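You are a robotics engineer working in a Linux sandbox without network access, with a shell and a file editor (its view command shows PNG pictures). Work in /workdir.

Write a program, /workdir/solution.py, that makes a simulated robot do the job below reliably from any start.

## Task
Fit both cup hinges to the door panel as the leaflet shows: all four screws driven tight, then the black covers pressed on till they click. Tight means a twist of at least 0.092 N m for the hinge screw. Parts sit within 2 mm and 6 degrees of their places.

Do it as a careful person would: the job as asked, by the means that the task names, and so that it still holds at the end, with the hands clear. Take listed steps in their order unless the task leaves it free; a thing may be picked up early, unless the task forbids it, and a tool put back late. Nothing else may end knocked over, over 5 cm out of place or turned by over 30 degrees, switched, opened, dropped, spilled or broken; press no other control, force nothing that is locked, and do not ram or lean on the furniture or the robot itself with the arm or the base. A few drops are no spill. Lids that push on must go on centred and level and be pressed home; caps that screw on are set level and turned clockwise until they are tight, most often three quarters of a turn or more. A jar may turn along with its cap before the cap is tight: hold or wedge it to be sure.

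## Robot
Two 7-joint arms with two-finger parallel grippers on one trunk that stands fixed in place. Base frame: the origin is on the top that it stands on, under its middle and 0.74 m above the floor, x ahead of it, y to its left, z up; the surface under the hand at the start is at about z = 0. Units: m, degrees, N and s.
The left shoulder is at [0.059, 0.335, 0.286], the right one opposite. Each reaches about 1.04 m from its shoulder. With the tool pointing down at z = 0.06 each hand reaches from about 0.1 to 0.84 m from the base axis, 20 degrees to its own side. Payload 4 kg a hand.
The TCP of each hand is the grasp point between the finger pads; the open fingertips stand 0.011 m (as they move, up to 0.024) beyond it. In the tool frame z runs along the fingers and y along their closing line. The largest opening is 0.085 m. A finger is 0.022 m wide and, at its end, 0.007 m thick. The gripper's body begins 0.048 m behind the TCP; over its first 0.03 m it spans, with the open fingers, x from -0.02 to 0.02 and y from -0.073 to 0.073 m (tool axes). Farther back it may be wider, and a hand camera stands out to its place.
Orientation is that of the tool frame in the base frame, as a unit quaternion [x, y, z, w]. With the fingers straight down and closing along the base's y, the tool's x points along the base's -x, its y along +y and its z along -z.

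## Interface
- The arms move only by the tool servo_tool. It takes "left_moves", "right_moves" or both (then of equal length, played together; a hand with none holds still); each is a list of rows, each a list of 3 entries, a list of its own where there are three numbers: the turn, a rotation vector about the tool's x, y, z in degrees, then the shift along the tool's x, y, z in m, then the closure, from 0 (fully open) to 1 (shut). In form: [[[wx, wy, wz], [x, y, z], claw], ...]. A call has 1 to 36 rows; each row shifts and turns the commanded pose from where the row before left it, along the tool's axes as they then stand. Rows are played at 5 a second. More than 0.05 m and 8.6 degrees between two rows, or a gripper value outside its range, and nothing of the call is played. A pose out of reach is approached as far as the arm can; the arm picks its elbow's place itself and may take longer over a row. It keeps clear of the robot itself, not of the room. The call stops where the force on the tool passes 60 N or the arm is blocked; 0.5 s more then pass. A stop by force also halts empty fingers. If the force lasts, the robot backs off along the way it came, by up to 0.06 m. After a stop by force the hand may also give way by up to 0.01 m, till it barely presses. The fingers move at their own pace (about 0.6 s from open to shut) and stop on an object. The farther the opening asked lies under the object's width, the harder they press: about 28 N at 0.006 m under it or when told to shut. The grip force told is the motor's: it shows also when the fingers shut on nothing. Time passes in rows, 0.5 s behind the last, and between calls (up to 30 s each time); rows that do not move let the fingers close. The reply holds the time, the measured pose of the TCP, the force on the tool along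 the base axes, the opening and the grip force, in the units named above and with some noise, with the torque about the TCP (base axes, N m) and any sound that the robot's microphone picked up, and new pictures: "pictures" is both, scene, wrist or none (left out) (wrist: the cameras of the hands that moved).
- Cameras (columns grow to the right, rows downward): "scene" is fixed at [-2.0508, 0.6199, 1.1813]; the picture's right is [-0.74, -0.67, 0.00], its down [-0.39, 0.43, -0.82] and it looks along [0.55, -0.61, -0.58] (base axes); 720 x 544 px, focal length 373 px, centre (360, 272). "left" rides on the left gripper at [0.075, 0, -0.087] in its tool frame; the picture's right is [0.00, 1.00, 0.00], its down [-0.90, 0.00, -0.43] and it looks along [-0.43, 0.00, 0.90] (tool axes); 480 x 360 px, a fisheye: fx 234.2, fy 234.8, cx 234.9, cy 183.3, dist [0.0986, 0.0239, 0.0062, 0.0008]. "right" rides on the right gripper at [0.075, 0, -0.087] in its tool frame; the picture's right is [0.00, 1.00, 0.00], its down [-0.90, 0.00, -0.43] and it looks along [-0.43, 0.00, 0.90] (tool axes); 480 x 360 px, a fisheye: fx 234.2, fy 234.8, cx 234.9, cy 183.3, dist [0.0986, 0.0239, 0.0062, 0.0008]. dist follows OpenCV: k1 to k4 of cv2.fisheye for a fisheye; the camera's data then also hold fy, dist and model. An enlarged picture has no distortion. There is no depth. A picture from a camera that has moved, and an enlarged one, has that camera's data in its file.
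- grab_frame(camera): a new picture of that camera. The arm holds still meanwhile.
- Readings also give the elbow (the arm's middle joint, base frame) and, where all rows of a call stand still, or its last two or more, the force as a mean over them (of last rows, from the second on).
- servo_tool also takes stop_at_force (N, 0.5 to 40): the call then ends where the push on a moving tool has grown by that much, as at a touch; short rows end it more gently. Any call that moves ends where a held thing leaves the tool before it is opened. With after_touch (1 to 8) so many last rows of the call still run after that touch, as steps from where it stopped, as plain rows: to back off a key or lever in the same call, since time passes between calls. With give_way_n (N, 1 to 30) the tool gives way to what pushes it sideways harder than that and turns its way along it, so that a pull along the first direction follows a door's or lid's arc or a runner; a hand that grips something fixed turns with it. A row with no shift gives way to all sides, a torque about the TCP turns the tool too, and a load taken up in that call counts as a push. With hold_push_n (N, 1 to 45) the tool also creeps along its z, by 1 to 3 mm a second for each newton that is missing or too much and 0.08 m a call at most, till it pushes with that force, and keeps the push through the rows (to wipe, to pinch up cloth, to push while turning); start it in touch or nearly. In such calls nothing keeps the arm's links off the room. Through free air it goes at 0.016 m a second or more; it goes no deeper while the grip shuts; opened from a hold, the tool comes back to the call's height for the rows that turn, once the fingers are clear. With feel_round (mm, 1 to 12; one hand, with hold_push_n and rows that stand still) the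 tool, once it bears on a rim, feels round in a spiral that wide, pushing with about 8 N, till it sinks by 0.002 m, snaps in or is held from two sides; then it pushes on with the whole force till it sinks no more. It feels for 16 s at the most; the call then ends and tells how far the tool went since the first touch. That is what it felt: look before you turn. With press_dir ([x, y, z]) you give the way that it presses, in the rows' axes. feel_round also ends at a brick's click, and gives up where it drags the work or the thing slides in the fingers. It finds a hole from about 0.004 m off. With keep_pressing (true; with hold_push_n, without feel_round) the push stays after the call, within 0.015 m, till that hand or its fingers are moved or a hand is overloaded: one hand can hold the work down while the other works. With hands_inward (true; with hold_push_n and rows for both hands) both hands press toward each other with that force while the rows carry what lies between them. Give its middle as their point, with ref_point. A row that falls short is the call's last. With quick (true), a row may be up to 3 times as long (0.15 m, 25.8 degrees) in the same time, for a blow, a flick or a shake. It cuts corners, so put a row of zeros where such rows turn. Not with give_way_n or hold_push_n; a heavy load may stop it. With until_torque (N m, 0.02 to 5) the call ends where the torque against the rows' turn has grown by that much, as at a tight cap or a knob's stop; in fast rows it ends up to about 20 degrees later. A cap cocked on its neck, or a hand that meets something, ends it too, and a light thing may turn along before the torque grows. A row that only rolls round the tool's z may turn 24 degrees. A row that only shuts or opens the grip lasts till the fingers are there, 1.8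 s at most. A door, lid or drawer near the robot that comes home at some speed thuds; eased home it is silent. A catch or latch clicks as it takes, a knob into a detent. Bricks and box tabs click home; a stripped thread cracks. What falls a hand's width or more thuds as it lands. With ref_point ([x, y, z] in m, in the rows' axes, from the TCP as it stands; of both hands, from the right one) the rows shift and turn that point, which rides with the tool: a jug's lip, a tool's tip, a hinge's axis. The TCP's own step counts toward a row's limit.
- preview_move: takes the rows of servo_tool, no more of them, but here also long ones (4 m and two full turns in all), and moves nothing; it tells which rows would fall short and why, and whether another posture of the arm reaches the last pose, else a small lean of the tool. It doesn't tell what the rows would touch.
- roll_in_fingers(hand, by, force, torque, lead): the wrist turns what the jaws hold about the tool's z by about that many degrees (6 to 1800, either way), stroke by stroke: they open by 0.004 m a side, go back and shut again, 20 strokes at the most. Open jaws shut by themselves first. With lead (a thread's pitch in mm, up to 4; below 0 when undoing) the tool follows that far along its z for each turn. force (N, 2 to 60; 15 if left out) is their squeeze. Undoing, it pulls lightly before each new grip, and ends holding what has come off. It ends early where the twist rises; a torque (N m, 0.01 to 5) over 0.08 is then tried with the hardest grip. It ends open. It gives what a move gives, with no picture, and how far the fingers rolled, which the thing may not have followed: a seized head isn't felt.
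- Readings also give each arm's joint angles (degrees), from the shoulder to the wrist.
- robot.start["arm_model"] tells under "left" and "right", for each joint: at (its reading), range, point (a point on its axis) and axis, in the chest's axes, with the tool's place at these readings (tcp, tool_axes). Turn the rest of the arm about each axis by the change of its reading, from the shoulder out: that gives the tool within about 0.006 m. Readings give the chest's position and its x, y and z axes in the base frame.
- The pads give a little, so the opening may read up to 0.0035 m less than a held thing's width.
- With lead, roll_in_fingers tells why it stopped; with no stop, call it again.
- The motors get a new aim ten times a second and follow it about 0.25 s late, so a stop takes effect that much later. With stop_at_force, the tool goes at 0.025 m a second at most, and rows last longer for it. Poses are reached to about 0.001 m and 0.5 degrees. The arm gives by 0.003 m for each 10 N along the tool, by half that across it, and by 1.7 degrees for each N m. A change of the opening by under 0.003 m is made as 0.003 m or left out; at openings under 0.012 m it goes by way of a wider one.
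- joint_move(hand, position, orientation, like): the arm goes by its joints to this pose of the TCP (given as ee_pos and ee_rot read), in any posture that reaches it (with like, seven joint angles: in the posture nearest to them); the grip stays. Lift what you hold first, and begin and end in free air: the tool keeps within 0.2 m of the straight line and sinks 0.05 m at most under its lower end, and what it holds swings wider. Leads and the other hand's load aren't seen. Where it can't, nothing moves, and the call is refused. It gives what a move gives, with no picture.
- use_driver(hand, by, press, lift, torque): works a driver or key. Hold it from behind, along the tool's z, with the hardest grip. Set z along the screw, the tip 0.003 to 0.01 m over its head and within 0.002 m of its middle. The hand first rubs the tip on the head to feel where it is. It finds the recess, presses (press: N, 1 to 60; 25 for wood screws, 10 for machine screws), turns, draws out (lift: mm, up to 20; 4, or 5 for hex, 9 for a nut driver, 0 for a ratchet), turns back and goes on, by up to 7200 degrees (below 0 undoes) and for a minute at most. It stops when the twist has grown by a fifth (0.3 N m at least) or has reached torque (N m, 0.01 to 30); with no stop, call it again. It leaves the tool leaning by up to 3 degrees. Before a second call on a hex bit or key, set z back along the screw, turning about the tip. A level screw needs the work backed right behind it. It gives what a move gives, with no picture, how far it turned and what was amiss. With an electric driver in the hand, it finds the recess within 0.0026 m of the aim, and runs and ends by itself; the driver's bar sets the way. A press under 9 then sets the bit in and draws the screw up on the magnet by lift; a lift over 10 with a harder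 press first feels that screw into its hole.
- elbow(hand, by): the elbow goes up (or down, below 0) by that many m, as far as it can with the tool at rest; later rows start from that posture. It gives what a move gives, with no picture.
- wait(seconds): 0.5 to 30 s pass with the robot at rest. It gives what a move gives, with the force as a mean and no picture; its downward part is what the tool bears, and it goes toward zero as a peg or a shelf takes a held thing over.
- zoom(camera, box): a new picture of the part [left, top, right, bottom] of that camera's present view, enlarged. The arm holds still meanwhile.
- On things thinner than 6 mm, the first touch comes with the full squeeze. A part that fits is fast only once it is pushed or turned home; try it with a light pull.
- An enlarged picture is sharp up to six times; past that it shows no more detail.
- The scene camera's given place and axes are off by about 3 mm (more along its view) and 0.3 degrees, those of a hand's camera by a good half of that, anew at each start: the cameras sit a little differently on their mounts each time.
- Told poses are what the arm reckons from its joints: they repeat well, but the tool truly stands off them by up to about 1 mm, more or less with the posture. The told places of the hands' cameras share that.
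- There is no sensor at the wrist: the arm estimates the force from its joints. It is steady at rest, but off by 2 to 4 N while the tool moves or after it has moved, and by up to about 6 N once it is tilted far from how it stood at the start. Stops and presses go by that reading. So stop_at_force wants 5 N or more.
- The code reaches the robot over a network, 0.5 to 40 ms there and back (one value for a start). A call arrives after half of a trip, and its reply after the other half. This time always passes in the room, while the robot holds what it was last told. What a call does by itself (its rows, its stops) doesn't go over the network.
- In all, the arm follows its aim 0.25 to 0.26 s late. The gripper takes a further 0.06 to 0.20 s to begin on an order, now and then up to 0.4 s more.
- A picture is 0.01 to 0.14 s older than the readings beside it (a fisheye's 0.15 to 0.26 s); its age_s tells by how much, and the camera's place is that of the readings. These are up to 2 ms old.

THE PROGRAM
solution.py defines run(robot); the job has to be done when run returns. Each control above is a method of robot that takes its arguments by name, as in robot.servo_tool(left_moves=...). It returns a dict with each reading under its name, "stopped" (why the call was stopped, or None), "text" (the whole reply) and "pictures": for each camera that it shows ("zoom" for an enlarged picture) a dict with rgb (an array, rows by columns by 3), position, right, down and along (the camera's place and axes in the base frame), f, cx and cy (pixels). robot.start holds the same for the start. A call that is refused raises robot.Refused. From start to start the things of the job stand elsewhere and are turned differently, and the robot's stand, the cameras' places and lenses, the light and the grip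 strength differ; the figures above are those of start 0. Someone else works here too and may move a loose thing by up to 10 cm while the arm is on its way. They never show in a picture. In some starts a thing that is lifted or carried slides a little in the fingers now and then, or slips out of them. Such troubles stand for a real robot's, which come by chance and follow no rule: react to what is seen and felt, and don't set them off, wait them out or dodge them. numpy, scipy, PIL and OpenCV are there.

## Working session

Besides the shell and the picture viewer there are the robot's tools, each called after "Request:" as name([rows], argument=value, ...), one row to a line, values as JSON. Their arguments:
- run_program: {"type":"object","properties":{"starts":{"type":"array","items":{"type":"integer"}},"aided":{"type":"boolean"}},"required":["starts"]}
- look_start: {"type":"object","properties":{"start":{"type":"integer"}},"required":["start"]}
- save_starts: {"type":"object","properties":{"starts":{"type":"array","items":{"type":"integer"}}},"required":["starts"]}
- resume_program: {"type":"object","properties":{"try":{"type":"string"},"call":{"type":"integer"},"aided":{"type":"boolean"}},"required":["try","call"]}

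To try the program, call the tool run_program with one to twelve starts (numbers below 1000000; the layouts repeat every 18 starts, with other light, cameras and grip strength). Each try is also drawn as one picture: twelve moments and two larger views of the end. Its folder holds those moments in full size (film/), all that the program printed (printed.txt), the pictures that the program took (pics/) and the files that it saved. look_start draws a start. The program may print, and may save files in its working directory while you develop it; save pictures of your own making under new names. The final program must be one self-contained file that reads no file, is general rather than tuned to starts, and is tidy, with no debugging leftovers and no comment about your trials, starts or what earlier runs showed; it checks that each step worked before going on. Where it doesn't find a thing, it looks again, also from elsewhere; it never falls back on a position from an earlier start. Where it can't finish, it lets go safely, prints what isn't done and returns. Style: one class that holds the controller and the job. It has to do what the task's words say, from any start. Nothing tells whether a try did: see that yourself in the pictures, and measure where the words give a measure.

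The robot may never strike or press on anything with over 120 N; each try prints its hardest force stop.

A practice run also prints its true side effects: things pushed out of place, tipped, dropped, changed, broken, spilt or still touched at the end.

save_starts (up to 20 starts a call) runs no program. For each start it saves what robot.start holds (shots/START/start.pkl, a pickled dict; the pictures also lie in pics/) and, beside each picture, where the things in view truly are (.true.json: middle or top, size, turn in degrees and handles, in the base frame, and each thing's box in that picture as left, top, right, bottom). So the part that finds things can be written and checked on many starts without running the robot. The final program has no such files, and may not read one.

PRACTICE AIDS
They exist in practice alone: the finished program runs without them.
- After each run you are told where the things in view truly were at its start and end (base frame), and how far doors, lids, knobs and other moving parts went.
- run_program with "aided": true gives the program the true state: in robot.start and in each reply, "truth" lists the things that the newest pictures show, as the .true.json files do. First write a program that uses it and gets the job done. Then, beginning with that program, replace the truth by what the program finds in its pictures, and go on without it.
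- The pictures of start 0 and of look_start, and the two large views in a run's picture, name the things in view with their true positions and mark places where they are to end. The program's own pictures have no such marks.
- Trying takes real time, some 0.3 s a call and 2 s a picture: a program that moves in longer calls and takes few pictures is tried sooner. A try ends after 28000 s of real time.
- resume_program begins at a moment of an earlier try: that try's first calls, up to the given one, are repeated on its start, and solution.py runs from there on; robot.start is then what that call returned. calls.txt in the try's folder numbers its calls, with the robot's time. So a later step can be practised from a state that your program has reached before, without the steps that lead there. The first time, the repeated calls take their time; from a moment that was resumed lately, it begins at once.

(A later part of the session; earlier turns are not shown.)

View /workdir/pics/m1.png

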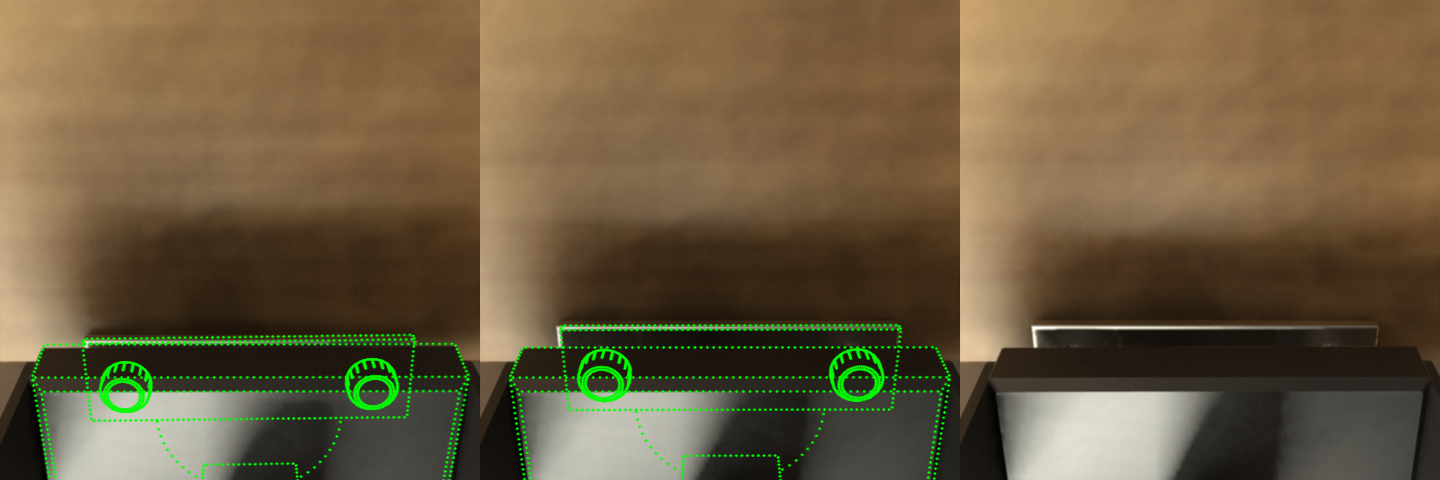

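```bash
cd /workdir && wc -l src/*.py && cat build.sh && cat src/a_geometry.py src/b_camera.py
```

```text
  161 src/a_geometry.py
   36 src/b_camera.py
  168 src/c_shapes.py
  243 src/d_match.py
  178 src/e_room.py
  837 src/f_job.py
 1623 total
#!/bin/bash
cd /workdir && cat src/[a-z]_*.py "$@" > solution.py && python -c "import ast;ast.parse(open('solution.py').read())" && wc -l solution.py
"""Fits two cup hinges, four screws and two covers to a door panel."""
from functools import lru_cache
from itertools import product
from types import SimpleNamespace

import cv2
import numpy as np
from scipy import ndimage, optimize, spatial
from scipy.spatial.transform import Rotation

HANDS = ('left', 'right')
SIDE = {'left': 1.0, 'right': -1.0}
UP = np.array([0.0, 0.0, 1.0])
MM = 0.001


class Item(SimpleNamespace):
    """A plain record that equals only itself."""
    __eq__, __ne__, __hash__ = object.__eq__, object.__ne__, object.__hash__


class Trouble(Exception):
    """A step went wrong; it may be tried again."""


# ---------------------------------------------------------------- geometry

def unit(v):
    return v / np.maximum(np.linalg.norm(v, axis=-1, keepdims=True), 1e-12)


def wrap(angle):
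    return (angle + 180.0) % 360.0 - 180.0


def heading(v):
    return np.degrees(np.arctan2(v[..., 1], v[..., 0]))


def direction(angle):
    return np.array([np.cos(np.radians(angle)), np.sin(np.radians(angle)), 0.0])


def placed(position=(0, 0, 0), yaw=0.0, pitch=0.0, roll=0.0):
    """The 4 x 4 frame at a position, turned about z, then its own y, then its own x."""
    frame = np.eye(4)
    frame[:3, :3] = Rotation.from_euler('ZYX', [yaw, pitch, roll], degrees=True).as_matrix()
    frame[:3, 3] = position
    return frame


def inverse(frame):
    return np.linalg.inv(frame)


def apply(frame, points):
    return np.asarray(points) @ frame[:3, :3].T + frame[:3, 3]


def shifted(frame, shift):
    return placed(shift) @ frame


def turned(frame, yaw):
    """The frame turned about the upright line through its origin."""
    return placed(frame[:3, 3], yaw) @ shifted(frame, -frame[:3, 3])


def difference(first, second):
    """The distance and the angle between two frames."""
    step = inverse(first) @ second
    return np.linalg.norm(step[:3, 3]), np.degrees(Rotation.from_matrix(step[:3, :3]).magnitude())


def alike(first, second, distance, angle):
    """Whether two frames differ by less than a distance and an angle."""
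    return max(np.divide(difference(first, second), (distance, angle))) < 1


def between(first, second, step, turn=7.5):
    """Frames in even steps from after the first up to the second."""
    distance, angle = difference(first, second)
    twist = Rotation.from_matrix(second[:3, :3] @ first[:3, :3].T).as_rotvec()
    parts = np.linspace(0, 1, int(max(distance / step, angle / turn)) + 2)[1:, None]
    frames = first + parts[..., None] * (second - first)
    frames[:, :3, :3] = Rotation.from_rotvec(parts * twist).as_matrix() @ first[:3, :3]
    return list(frames)


def tool_frames(poses):
    """Frames of tool poses (x, y, z, yaw, pitch). At zero yaw and pitch the fingers point down
    and close along y, and the camera is on the -x side; a positive pitch lifts the camera."""
    poses = np.asarray(poses, float)
    yaw, pitch = np.radians(poses[..., 3]), np.radians(poses[..., 4])
    cy, sy, cp, sp = np.cos(yaw), np.sin(yaw), np.cos(pitch), np.sin(pitch)
    frames = np.zeros(poses.shape[:-1] + (4, 4))
    frames[..., :3, 0] = np.stack([-cy * cp, -sy * cp, sp], -1)
    frames[..., :3, 1] = np.stack([-sy, cy, 0 * cy], -1)
    frames[..., :3, 2] = np.stack([-cy * sp, -sy * sp, -cp], -1)
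    frames[..., :3, 3] = poses[..., :3]
    frames[..., 3, 3] = 1
    return frames


def tool_pose(frame):
    """The pose (x, y, z, yaw, pitch) nearest to a tool frame."""
    yaw = heading(frame[:3, 1]) - 90
    pitch = np.degrees(np.arctan2(frame[2, 0], -frame[2, 2]))
    return np.array([*frame[:3, 3], wrap(yaw), pitch])


# ---------------------------------------------------------------- arm model

def arm_model(start, hand):
    told, chest = start['arm_model'][hand], np.array(start['chest position'])
    axes = np.array(start['chest axes'])
    tool = np.eye(4)
    tool[:3, :3] = (np.array(told['tool_axes']) @ axes).T
    tool[:3, 3] = np.array(told['tcp']) @ axes + chest
    points = np.array(told['point']) @ axes + chest
    lengths = np.linalg.norm(np.diff([*points[1::2], tool[:3, 3]], axis=0), axis=1)
    return Item(at=np.radians(told['at']), limits=np.radians(told['range']), points=points, tool=tool,
                axes=unit(np.array(told['axis']) @ axes), shoulder=points[1], lengths=lengths)


def forward(arm, joints):
    """Tool frames, Jacobians and joint places for rows of joint angles."""
    turn, shift = np.tile(np.eye(3), (len(joints), 1, 1)), np.zeros((len(joints), 3))
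    places, axes = [], []
    for point, axis, angle in zip(arm.points, arm.axes, (joints - arm.at).T):
        places.append(turn @ point + shift)
        axes.append(turn @ axis)
        cross = np.cross(np.eye(3), axis)
        angle = angle[:, None, None]
        turn = turn @ (np.eye(3) + np.sin(angle) * cross + (1 - np.cos(angle)) * (cross @ cross))
        shift = places[-1] - turn @ point
    frames = np.tile(np.eye(4), (len(joints), 1, 1))
    frames[:, :3, :3] = turn @ arm.tool[:3, :3]
    frames[:, :3, 3] = turn @ arm.tool[:3, 3] + shift
    places, axes = np.stack(places, 1), np.stack(axes, 1)
    sweep = np.cross(axes, frames[:, None, :3, 3] - places)
    return frames, np.concatenate([sweep, axes], 2).transpose(0, 2, 1), places


def follow(arm, joints, frames):
    """Predicts how the servo takes the arm along paths (path, step, 4, 4).
    Gives the joint angles, the joint places and the miss at every step."""
    angles, places, misses = [], [], []
    for aim in frames.transpose(1, 0, 2, 3):
        for _ in range(2):
            now, jacobian, place = forward(arm, joints)
            twist = 0.5 * np.cross(now[:, :3, :3], aim[:, :3, :3], axis=1).sum(2)
            error = np.concatenate([aim[:, :3, 3] - now[:, :3, 3], twist], 1)
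            square = jacobian @ jacobian.transpose(0, 2, 1) + 1e-4 * np.eye(6)
            step = jacobian.transpose(0, 2, 1) @ np.linalg.solve(square, error[..., None])
            joints = joints + np.clip(step[..., 0], -0.5, 0.5)
        angles.append(joints)
        places.append(place)
        misses.append(np.linalg.norm(error[:, :3], axis=1))
    return np.stack(angles, 1), np.stack(places, 1), np.stack(misses, 1)


# ---------------------------------------------------------------- pictures

def lens_pixels(lens, slopes):
    """Pixels at which a camera shows the directions (x / z, y / z)."""
    if lens.dist is not None:
        radius = np.maximum(np.linalg.norm(slopes, axis=-1, keepdims=True), 1e-9)
        angle = np.arctan(radius)
        slopes = slopes * angle * np.polyval([*lens.dist[::-1], 1], angle ** 2) / radius
    return slopes * lens.focus + lens.centre


def project(view, points):
    local = (points - view.frame[:3, 3]) @ view.frame[:3, :3]
    return lens_pixels(view, local[..., :2] / np.maximum(local[..., 2:], 1e-4))


def told_camera(picture):
    frame = placed(picture['position'])
    frame[:3, :3] = np.array([picture['right'], picture['down'], picture['along']]).T
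    return frame


def as_view(picture, frame, in_front=()):
    """A picture with its lens and the frame of its camera. The pixels that the models in front,
    given as (model, frame), take up are marked as blind."""
    view = Item(rgb=np.ascontiguousarray(picture['rgb'], np.uint8), frame=frame,
                focus=np.array([picture['f'], picture.get('fy', picture['f'])]),
                centre=np.array([picture['cx'], picture['cy']]), dist=picture.get('dist'), fields={})
    view.blind = np.zeros(view.rgb.shape[:2], np.uint8)
    for model, place in in_front:
        for corners in model.corners:
            pixels = np.clip(project(view, apply(place, corners)), -2e4, 2e4)
            cv2.fillConvexPoly(view.blind, cv2.convexHull(pixels.astype(np.int32)), 1)
    view.blind = cv2.dilate(view.blind, np.ones((11, 11), np.uint8))
    return view
```

```bash
cd /workdir && cat src/c_shapes.py src/d_match.py
```

```text
# ---------------------------------------------------------------- shapes (sizes in mm)

def rectangle(length, width, x=0.0, y=0.0):
    return np.array([[-1, -1], [1, -1], [1, 1], [-1, 1]]) * [length / 2, width / 2] + [x, y]


def circle(diameter, x=0.0, y=0.0, corners=32):
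    angles = np.arange(corners) * 2 * np.pi / corners
    return np.stack([np.cos(angles), np.sin(angles)], 1) * diameter / 2 + [x, y]


def at_height(outline, z):
    return np.column_stack([outline, np.full(len(outline), z)]) * MM


def solid(*layers):
    """The convex body round layers (outline, z): its faces, and its edges with their two normals."""
    corners = np.vstack([at_height(*layer) for layer in layers])
    hull = spatial.ConvexHull(corners)
    normals = hull.equations[:, :3]
    edges = [(*corners[np.delete(face, k)], normals[i], normals[j], normals[i] @ normals[j] < 0.8)
             for i, face in enumerate(hull.simplices) for k, j in enumerate(hull.neighbors[i])
             if j > i and normals[i] @ normals[j] < 0.9999]
    return Item(faces=np.unique(hull.equations.round(7), axis=0), edges=edges, weight=1.0, corners=corners)


def prism(outline, bottom, top):
    return solid((outline, bottom), (outline, top))


def loop(corners, normal=UP, weight=1.0):
    """A closed line, seen from the side that the normal points to."""
    edges = [(a, b, normal, normal, True) for a, b in zip(corners, np.roll(corners, 1, 0))]
    return Item(faces=None, edges=edges, weight=weight)


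def line(outline, z, weight=1.0):
    """A closed line on an upward face, such as the rim of a hole."""
    return loop(at_height(outline, z), UP, weight)


def sheet(width, foot, top, normal=UP):
    """The rim of a standing rectangle whose lower and upper edges run along y at (x, z)."""
    return loop(np.array([[x, side * width / 2, z] for (x, z), side in
                          ((foot, -1), (foot, 1), (top, 1), (top, -1))]) * MM, normal)


def thread(diameter, bottom, top, pitch, weight):
    """The ridges of a thread, as far as they face the eye."""
    turns = np.arange(0, (top - bottom) / pitch, 1 / 12)
    normals = np.array([direction(360 * turn) for turn in turns])
    corners = (normals * diameter / 2 + UP * (bottom + pitch * turns[:, None])) * MM
    edges = [(a, b, n, m, True) for a, b, n, m in zip(corners, corners[1:], normals, normals[1:])]
    return Item(faces=None, edges=edges, weight=weight)


def facets(diameter, bottom, top, weight):
    """Lines up a round wall, for the edges between its flats."""
    normals = [direction(angle) for angle in range(0, 360, 20)]
    edges = [(*[(n * diameter / 2 + UP * z) * MM for z in (bottom, top)], n, n, True) for n in normals]
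    return Item(faces=None, edges=edges, weight=weight)


def shape(spacing, *pieces, boxes=(), name='', share=0.7, **traits):
    """A model: points along all edges of the pieces to match, and boxes to keep clear of."""
    samples, solids = [], [piece for piece in pieces if piece.faces is not None]
    for piece in pieces:
        for a, b, first, second, sharp in piece.edges:
            count = int(np.ceil(np.linalg.norm(b - a) / (spacing * MM)))
            samples += [(a + (b - a) * (k + 0.5) / count, (b - a) / count, first, second, sharp,
                         piece.weight) for k in range(count)]
    points, steps, first, second, sharp, weights = map(np.array, zip(*samples))
    return Item(points=points, steps=steps, normals=(first, second), sharp=sharp, weights=weights,
                bodies=[piece.faces for piece in solids], corners=[piece.corners for piece in solids],
                middle=(points.min(0) + points.max(0)) / 2, name=name, share=share, **traits,
                boxes=extents(*boxes) or [(piece.corners.min(0), piece.corners.max(0)) for piece in solids])


def lying(model, pitch, middle, **traits):
    """The same part at rest on another side, with its middle over the origin and in its level."""
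    rest = placed(pitch=pitch)
    centre, lowest = apply(rest, np.array(middle) * MM), apply(rest, model.points)[:, 2].min()
    rest[:3, 3] = -centre[0], -centre[1], -lowest
    return Item(**{**vars(model), 'rest': rest, 'level': centre[2] - lowest, 'coarse': model, **traits})


def extents(*ranges):
    """Boxes, as their low and high corners, from their ranges in x, y and z."""
    return [np.reshape(numbers, (3, 2)).T * MM for numbers in ranges]


def room(*ranges):
    """A model that is only kept clear of."""
    return Item(name='', boxes=extents(*ranges))


def pad_end(opening):
    """How far the fingertips stand beyond the TCP; they swing on links."""
    return np.sqrt((57.49 * MM) ** 2 - (opening / 2 - 5.5 * MM) ** 2) - 33 * MM


@lru_cache(None)
def fingers(millimetres):
    """The model of both finger pads, in the tool's frame, at an opening."""
    end, angles = pad_end(millimetres * MM) / MM, np.radians(np.linspace(0, 90, 5))
    profile = [(side * (6.5 + 4.5 * np.cos(angle)), end - 4.5 + 4.5 * np.sin(angle))
               for side in (-1, 1) for angle in angles] + [(-11, end - 37.5), (11, end - 37.5)]
    return shape(1, *[solid(*[([(x, side * (millimetres / 2 + y)) for y in layer], z) for x, z in profile])
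                      for side in (-1, 1) for layer in ((0.15, 1.75), (1.75, 6.85))])


PANEL_TOP, CUP_FLOOR = 18 * MM, 6.5 * MM
CUPS = [(77.5, -85.0), (77.5, 85.0)]
FLANGE_X, HOLES_Y, POST_X = -9.5, (-22.5, 22.5), 10.0
PANEL = shape(2, prism(rectangle(200, 300), 0, 18), *[line(circle(35.4, x, y), 18, 2) for x, y in CUPS],
              *[line(circle(4.3, x + FLANGE_X, y + dy, 16), 18, 4) for x, y in CUPS for dy in HOLES_Y],
              name='panel')

# A loose thing has its frame at rest on a support. It is searched for in a level over that support,
# with a grain and in turns; a picture of its size shows it, and from an agreement of sure on it counts.
FOOT = [solid((circle(34.6), 0.5), (circle(35), 11.1)), line(circle(32.4), 11.1),
        prism(rectangle(17, 59.8, FLANGE_X), 11.5, 13.1),
        *[line(circle(5.7, FLANGE_X, y, 16), 13.1, 3) for y in HOLES_Y]]
POST = rectangle(12.7, 16.9, POST_X)
SPOTS = [loop(np.insert(circle(7.5, 0, z, 16), 0, 3.65, axis=1) * MM, direction(180)) for z in (40, 60.5)]
HINGE = shape(1, *FOOT, *SPOTS, solid((POST, 20.5), (POST, 74.3), (rectangle(11.2, 15.4, POST_X), 75)),
              name='hinge', rest=np.eye(4), level=13 * MM, grain=0.7 * MM, turns=range(0, 360, 6),
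              size=0.055, sure=0.27, coarse=shape(1, *FOOT))
COVER = shape(1, solid((rectangle(23, 66), 0), (rectangle(23, 66), 8.5), (rectangle(20, 63), 10)),
              name='cover', rest=np.eye(4), level=8 * MM, grain=0.7 * MM, turns=range(-90, 90, 5),
              size=0.05, sure=0.27)
SCREW = shape(0.4, solid((circle(8.9), -2.1), (circle(8.9), 0.8), (circle(7.1), 2.1)), line(circle(6.0), 2.1),
              solid((circle(4.6), -2.1), (circle(4.6), -13.3), (circle(3.8), -14.4)),
              thread(4.8, -13.3, -3.1, 0.5, 0.25), facets(8.95, -2.1, 0.8, 0.5),
              name='screw', rest=placed((6 * MM, 0, 4.4 * MM), pitch=79), level=4 * MM, grain=0.15 * MM,
              turns=range(0, 360, 10), size=0.026, sure=0.08, share=1)

CROSS = np.array([[x * a - y * b, x * b + y * a] for a, b in ((1, 0), (0, 1), (-1, 0), (0, -1))
                  for x, y in ((5.1, -1), (5.1, 1), (1, 1))])
HANDLE = solid(*[(np.vstack([circle(diameter, x, y, 12) for x, y in rectangle(32, 32)]), 167 + side * half)
                 for diameter, half in ((10, 48), (8.7, 50.5), (5, 52.3), (0.5, 53)) for side in (-1, 1)])
DRIVER = shape(1.5, HANDLE, line(CROSS, 220, 3), prism(circle(24), 86, 114), prism(circle(6.2), 16, 86),
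               solid((circle(1), 0), (circle(5), 6), (circle(5), 16)),
               *[sheet(26, (21 * side, 124), (21 * side, 190), np.array([side, 0, 0])) for side in (-1, 1)],
               name='driver', rest=placed(UP * 6 * MM), level=0.226, grain=0.6 * MM, turns=range(-45, 46, 5),
               size=0.07, sure=0.2)
BLOCK = shape(2, prism(rectangle(105, 70), 0, 70), line(circle(11), 70, 3),
              name='tool block', rest=np.eye(4), level=0.07, grain=MM, turns=range(-45, 46, 5), size=0.085, sure=0.2)

# Until it is screwed down, a hinge hangs on its flange and leans in the cup.
LEAN = placed((-MM, 0, 11.5 * MM), pitch=3) @ placed((MM, 0, -11.5 * MM))
STANDING, DRIVEN, SCREW_TIP = placed(UP * 13.3 * MM), placed(UP * 3.7 * MM), -UP * 14.4 * MM

SCREW_BLOCK = shape(4, line(rectangle(40, 136), 16), *[line(circle(5, 0, y, 6), 16) for y in (-48, -16, 16, 48)],
                    boxes=[(-21, 21, -69, 69, 0, 16)])
LEAFLET = shape(12, sheet(420, (0, 0), (0, 327)), boxes=[(-2, 200, -213, 213, 0, 329)])
RACK = shape(8, sheet(193, (90, 13), (84, 155)),
             *[line(rectangle(5, length, 54 - 36 * k), 52) for k, length in enumerate((188, 188, 117, 117, 117))],
             boxes=[(-110, 110, -63, 63, 0, 53), (12, 60, -98, 98, 0, 53), (80, 95, -101, 101, 0, 157)])
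HAND_TOOLS = room((-190, 30, 58, 102, 0, 33))
WALL = room((0, 500, -2000, 2000, 0, 1500))
UNSEEN = room((-500, 1500, -2000, 0, 0, 268))
UPPER_ARM = room(*[(-a, a, -b, b, 230, 750) for a, b in ((82, 34), (34, 82), (62, 62))])
STAND = room((-1000, 1500, -2000, 2000, -100, 0), (-120, 74, -30, 30, 82, 102), (-42, 42, -33, 33, 0, 82),
             (-16, 16, -16, 16, 0, 900),
             *[(x - a, x + a, y - b, y + b, 0, top) for x, y, top in ((0, 0, 50), (60, 330, 340), (60, -330, 340))
               for a, b in ((51, 20), (20, 51), (38, 38))])

# ---------------------------------------------------------------- matching models to pictures

def edge_field(rgb, blur):
    """Per pixel, the doubled direction of the colour gradient as a vector that is about 1 long
    on the crest of any clear edge, whatever its contrast."""
    light = np.log(rgb.astype(np.float32) + 25)
    soft = cv2.GaussianBlur(light, (0, 0), blur) - 0.7 * cv2.GaussianBlur(light, (0, 0), 2 * blur)
    across, along = cv2.Sobel(soft, -1, 1, 0), cv2.Sobel(soft, -1, 0, 1)
    field = np.dstack([(across ** 2 - along ** 2).sum(2), (2 * across * along).sum(2)])
    strength = np.sqrt(np.hypot(field[..., 0], field[..., 1]))
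    reach = 2 * int(np.ceil(1.5 * blur)) + 1
    crest = cv2.dilate(strength, np.ones((reach, reach), np.uint8))
    floor = 1.5 * np.median(strength) + 0.12 / blur
    return field / (crest ** 2 + np.float32(floor ** 2))[..., None]


def edges_of(view, blur):
    if blur not in view.fields:
        view.fields[blur] = edge_field(view.rgb, blur) * (1 - view.blind[..., None])
    return view.fields[blur]


def hidden(points, eye, bodies):
    """Which points lie behind one of the convex bodies, seen from the eye."""
    behind = np.zeros(len(points), bool)
    for faces in bodies:
        outside = points @ faces[:, :3].T + faces[:, 3] + 0.05 * MM
        slope = (eye - points) @ faces[:, :3].T
        crossing = -outside / np.where(np.abs(slope) < 1e-9, 1e-9, slope)
        enter, leave = np.where(slope < 0, crossing, 0).max(1), np.where(slope >= 0, crossing, 1).min(1)
        behind |= np.minimum(leave, 1) > np.maximum(enter, 0)
    return behind


def outline(model, frame, view, others=()):
    """The model's edge points that a view can show; others are (model, frame) in the way."""
    eye = apply(inverse(frame), view.frame[:3, 3])
    first, second = [((eye - model.points) * normal).sum(1) > 0 for normal in model.normals]
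    index = np.flatnonzero((first != second) | (first & model.sharp))
    index = index[~hidden(model.points[index], eye, model.bodies)]
    for other, place in others:
        into = inverse(place) @ frame
        index = index[~hidden(apply(into, model.points[index]), apply(into, eye), other.bodies)]
    return model.points[index], model.steps[index], model.weights[index]


def doubled(steps, weights):
    """What edge_field holds on edges that run along the steps, times their length and weight."""
    x, y = steps[..., 0], steps[..., 1]
    return np.stack([y * y - x * x, -2 * x * y], -1) * (weights / (np.hypot(x, y) + 1e-9))[..., None]


def sample(image, pixels):
    pixels = pixels.astype(np.float32)
    return cv2.remap(image, pixels[..., 0], pixels[..., 1], cv2.INTER_LINEAR)


def in_picture(view, pixels):
    inside = ((pixels > 2) & (pixels < np.array(view.rgb.shape[1::-1]) - 3)).all(-1)
    column, row = np.moveaxis(np.where(inside[..., None], pixels, 0).astype(int), -1, 0)
    return inside & (view.blind[row, column] == 0)


def agreement(model, frame, views, blur, others=(), share=0.7):
    """A function that tells, from 0 to 1, how well the model fits the views near this frame.
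    It counts against the fit if less than the given share of the model is in the pictures."""
    seen, total, whole = [], 0.0, 0.0
    for view in views:
        points, steps, weights = outline(model, frame, view, others)
        pixels = project(view, apply(frame, points))
        wanted = doubled(project(view, apply(frame, points + steps)) - pixels, weights)
        shown, lengths = in_picture(view, pixels), np.linalg.norm(wanted, axis=1)
        total, whole = total + lengths[shown].sum(), whole + lengths.sum()
        if shown.any():
            seen.append((view, points[shown], wanted[shown]))

    def score(at):
        return sum((sample(edges_of(view, blur), project(view, apply(at, points))[None])[0] * wanted).sum()
                   for view, points, wanted in seen) / max(total, share * whole, 1e-9)
    return score


def refine(model, frame, views, freedom='xyZ', axes=np.eye(4), others=(), blurs=(3, 1.5), share=0.7):
    """Slides and turns the model till it fits best. Small letters of freedom shift it along the
    given axes, capitals turn it about them. Gives the frame and the agreement."""
    radius = np.linalg.norm(model.points - model.middle, axis=1).max()
    pixel = np.linalg.norm(apply(frame, model.middle) - views[0].frame[:3, 3]) / views[0].focus[0]
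    twists = np.eye(6)[['xyzXYZ'.index(letter) for letter in freedom]].reshape(-1, 2, 3)
    twists = twists @ axes[:3, :3].T * [[pixel], [1.5 * pixel / radius]]

    def moved(amounts):
        shift, turn = np.tensordot(amounts, twists, 1)
        step = np.eye(4)
        step[:3, :3] = cv2.Rodrigues(turn)[0]
        step[:3, 3] = shift + pivot - step[:3, :3] @ pivot
        return step @ frame

    for blur in blurs:
        score, pivot = agreement(model, frame, views, blur, others, share), apply(frame, model.middle)
        simplex = np.vstack([np.zeros(len(twists)), np.eye(len(twists)) * blur])
        best = optimize.minimize(lambda amounts: -score(moved(amounts)), simplex[0], method='Nelder-Mead',
                                 options=dict(initial_simplex=simplex, xatol=0.1 * blur, fatol=1e-3))
        frame = moved(best.x)
    return frame, -best.fun


def flatten(view, plane, reach, step):
    """The view as a square map of the plane round its origin, and where it has no picture."""
    count = int(reach / step)
    x, y = np.meshgrid(*[np.arange(-count, count + 1) * step] * 2)
    pixels = project(view, apply(plane, np.dstack([x, y, 0 * x])))
    shrink = np.linalg.norm(pixels[count, count + 1] - pixels[count, count])
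    rgb = cv2.GaussianBlur(view.rgb, (0, 0), 0.4 * shrink) if shrink > 1.5 else view.rgb
    return sample(rgb, pixels), ~in_picture(view, pixels)


def scan(model, frames, view, plane, reach, step, count):
    """Slides the model, in each of the frames, over the plane by up to reach.
    Gives the best few frames."""
    into = inverse(plane)
    eye = apply(into, view.frame[:3, 3])

    def cast(points):
        return (eye + (points - eye) * (eye[2] / (eye[2] - points[:, 2:])))[:, :2] / step

    stencils = []
    for frame in frames:
        points, steps, weights = outline(model, frame, view)
        spots = cast(apply(into @ frame, points))
        stencils.append((spots, doubled(cast(apply(into @ frame, points + steps)) - spots, weights)))
    size = int(max(np.abs(spots).max(initial=0) for spots, _ in stencils)) + 2
    rgb, blank = flatten(view, plane, reach + size * step, step)
    field = edge_field(rgb, 1.2)
    field[ndimage.binary_dilation(blank, iterations=4)] = 0
    scores = []
    for spots, wanted in stencils:
        stencil = np.zeros((2 * size + 1, 2 * size + 1, 2), np.float32)
        column, row = (np.rint(spots).astype(int) + size).T
        np.add.at(stencil, (row, column), wanted / (np.linalg.norm(wanted, axis=1).sum() + 1e-9))
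        scores.append(cv2.matchTemplate(field, stencil, cv2.TM_CCORR))
    scores = np.array(scores)
    crests = np.argwhere(scores == ndimage.maximum_filter(scores, (5, 9, 9), mode=('wrap', 'nearest', 'nearest')))
    crests = crests[np.argsort(-scores[tuple(crests.T)])[:count]]
    half = scores.shape[1] // 2
    return [shifted(frames[k], plane[:3, :2] @ [column - half, row - half] * step) for k, row, column in crests]


def best_fit(fits):
    return max(fits, key=lambda fit: fit[1], default=(None, 0.0))


def best_shift(model, frame, shifts, views, freedom, blurs=(3, 1.5), **options):
    """Refines the model from those few of the shifts in which it fits best."""
    score = agreement(model, frame, views, blurs[0], options.get('others', ()), 0)
    guesses = sorted((shifted(frame, shift) for shift in shifts), key=score)[-4:]
    return best_fit(refine(model, guess, views, freedom, blurs=blurs, **options) for guess in guesses)


def footing(model, frame):
    """The frame on its support under a thing at rest."""
    return frame @ inverse(model.rest)


def sightings(model, point, yaw, view, reach, step, count):
    """Frames in which the model, at rest near a point of its support, might be what the view shows."""
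    frames = [placed(point, yaw + turn) @ model.rest for turn in model.turns]
    return scan(getattr(model, 'coarse', model), frames, view, placed(point + UP * model.level), reach, step, count)


def match(model, frame, view, reach):
    """The best frame, and its agreement, of a model that is slid and turned on its support."""
    ground = footing(model, frame)
    guesses = sightings(model, ground[:3, 3], heading(ground[:3, 0]), view, reach, model.grain, 6)
    return best_fit(refine(model, guess, [view], blurs=(2.5, 1.5), share=model.share) for guess in guesses)


def joined(parts, middle, reach):
    """One model of the edges that several (model, frame) have within reach of a middle."""
    points, steps, first, second, sharp, weights = [np.concatenate(column) for column in zip(*[
        (apply(frame, model.points), *[vectors @ frame[:3, :3].T for vectors in (model.steps, *model.normals)],
         model.sharp, model.weights) for model, frame in parts])]
    near = np.linalg.norm((points - middle) * [1, 1, 2], axis=1) < reach
    return Item(points=points[near], steps=steps[near], normals=(first[near], second[near]), sharp=sharp[near],
                weights=weights[near], middle=middle,
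                bodies=[faces @ inverse(frame) for model, frame in parts for faces in model.bodies])


def grid(reach, step):
    """Shifts by up to reach, which is given for x, y and z."""
    return np.array(list(product(*[np.arange(-int(limit / step), limit / step + 0.1) * step for limit in reach])))


def sweep(model, frames, views, reach):
    """Slides a wire model over the table in all views at once. Gives its best frame and agreement."""
    shifts, fits = grid(reach, 4 * MM), []
    for frame in frames:
        points, found, total = shifts[:, None] + apply(frame, model.points), 0.0, 0.0
        for view in views:
            pixels = project(view, points)
            steps = project(view, points + model.steps @ frame[:3, :3].T) - pixels
            shown = in_picture(view, pixels)
            found = found + (sample(edges_of(view, 1.5), pixels) * unit(doubled(steps, shown))).sum((1, 2))
            total = total + shown.sum(1)
        scores = found / (total + 0.2 * total.max() + 1)
        fits.append((shifted(frame, shifts[scores.argmax()]), scores.max()))
    return best_fit(fits)


def orange_handle(frame, views, reach):
    """The frame near a given one in which the driver's handle covers most orange, and how much."""
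    shifts = grid((reach, reach, 0), 4 * MM)
    inside = np.vstack([at_height(rectangle(38, 38), z) for z in range(118, 220, 20)])
    points, found, total = shifts[:, None] + apply(frame, inside), 0.0, 0.0
    for view in views:
        red, green, blue = view.rgb.astype(np.float32).transpose(2, 0, 1) + 10
        orange = ((red > 1.6 * green) & (red > 2.4 * blue) & (red > 90)).astype(np.float32)
        pixels = project(view, points)
        found = found + sample(cv2.blur(orange, (5, 5)), pixels).sum(1)
        total = total + in_picture(view, pixels).sum(1)
    scores = found / (total + len(inside))
    return shifted(frame, shifts[scores.argmax()]), scores.max()


def glitter(view, frame):
    """How much more detail there is inside a screw than in the rest of the picture."""
    soft = cv2.GaussianBlur(np.log(view.rgb.astype(np.float32).mean(2) + 25), (0, 0), 1)
    detail = np.hypot(cv2.Sobel(soft, -1, 1, 0), cv2.Sobel(soft, -1, 0, 1))
    inside = np.vstack([at_height(circle(2, corners=4), z) for z in np.arange(-13, 1, 0.25)])
    return np.median(sample(detail, project(view, apply(frame, inside))[None])) - np.median(detail)


def specks(view, centre, reach, step=0.5 * MM):
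    """Places of a screw's size that look unlike all that lies round them, as (point, strength)."""
    rgb, blank = flatten(view, placed(centre), reach, step)
    soft = np.log(cv2.GaussianBlur(rgb, (0, 0), 1.0) + np.float32(25))
    odd = np.full(blank.shape, 0.25, np.float32)
    for shift in np.rint(circle(34 * MM / step, corners=24)).astype(int):
        odd = np.minimum(odd, cv2.absdiff(soft, np.roll(soft, shift, (0, 1))) @ np.float32([1 / 3] * 3))
    strength = cv2.GaussianBlur(odd, (0, 0), 3 * MM / step)
    strength[ndimage.maximum_filter(blank, int(32 * MM / step), mode='constant', cval=True)] = 0
    crests = np.argwhere((strength == ndimage.maximum_filter(strength, 21)) & (strength > 0.05))
    return [(centre + np.append(crest[::-1] - len(blank) // 2, 0) * step, strength[tuple(crest)]) for crest in crests]
```

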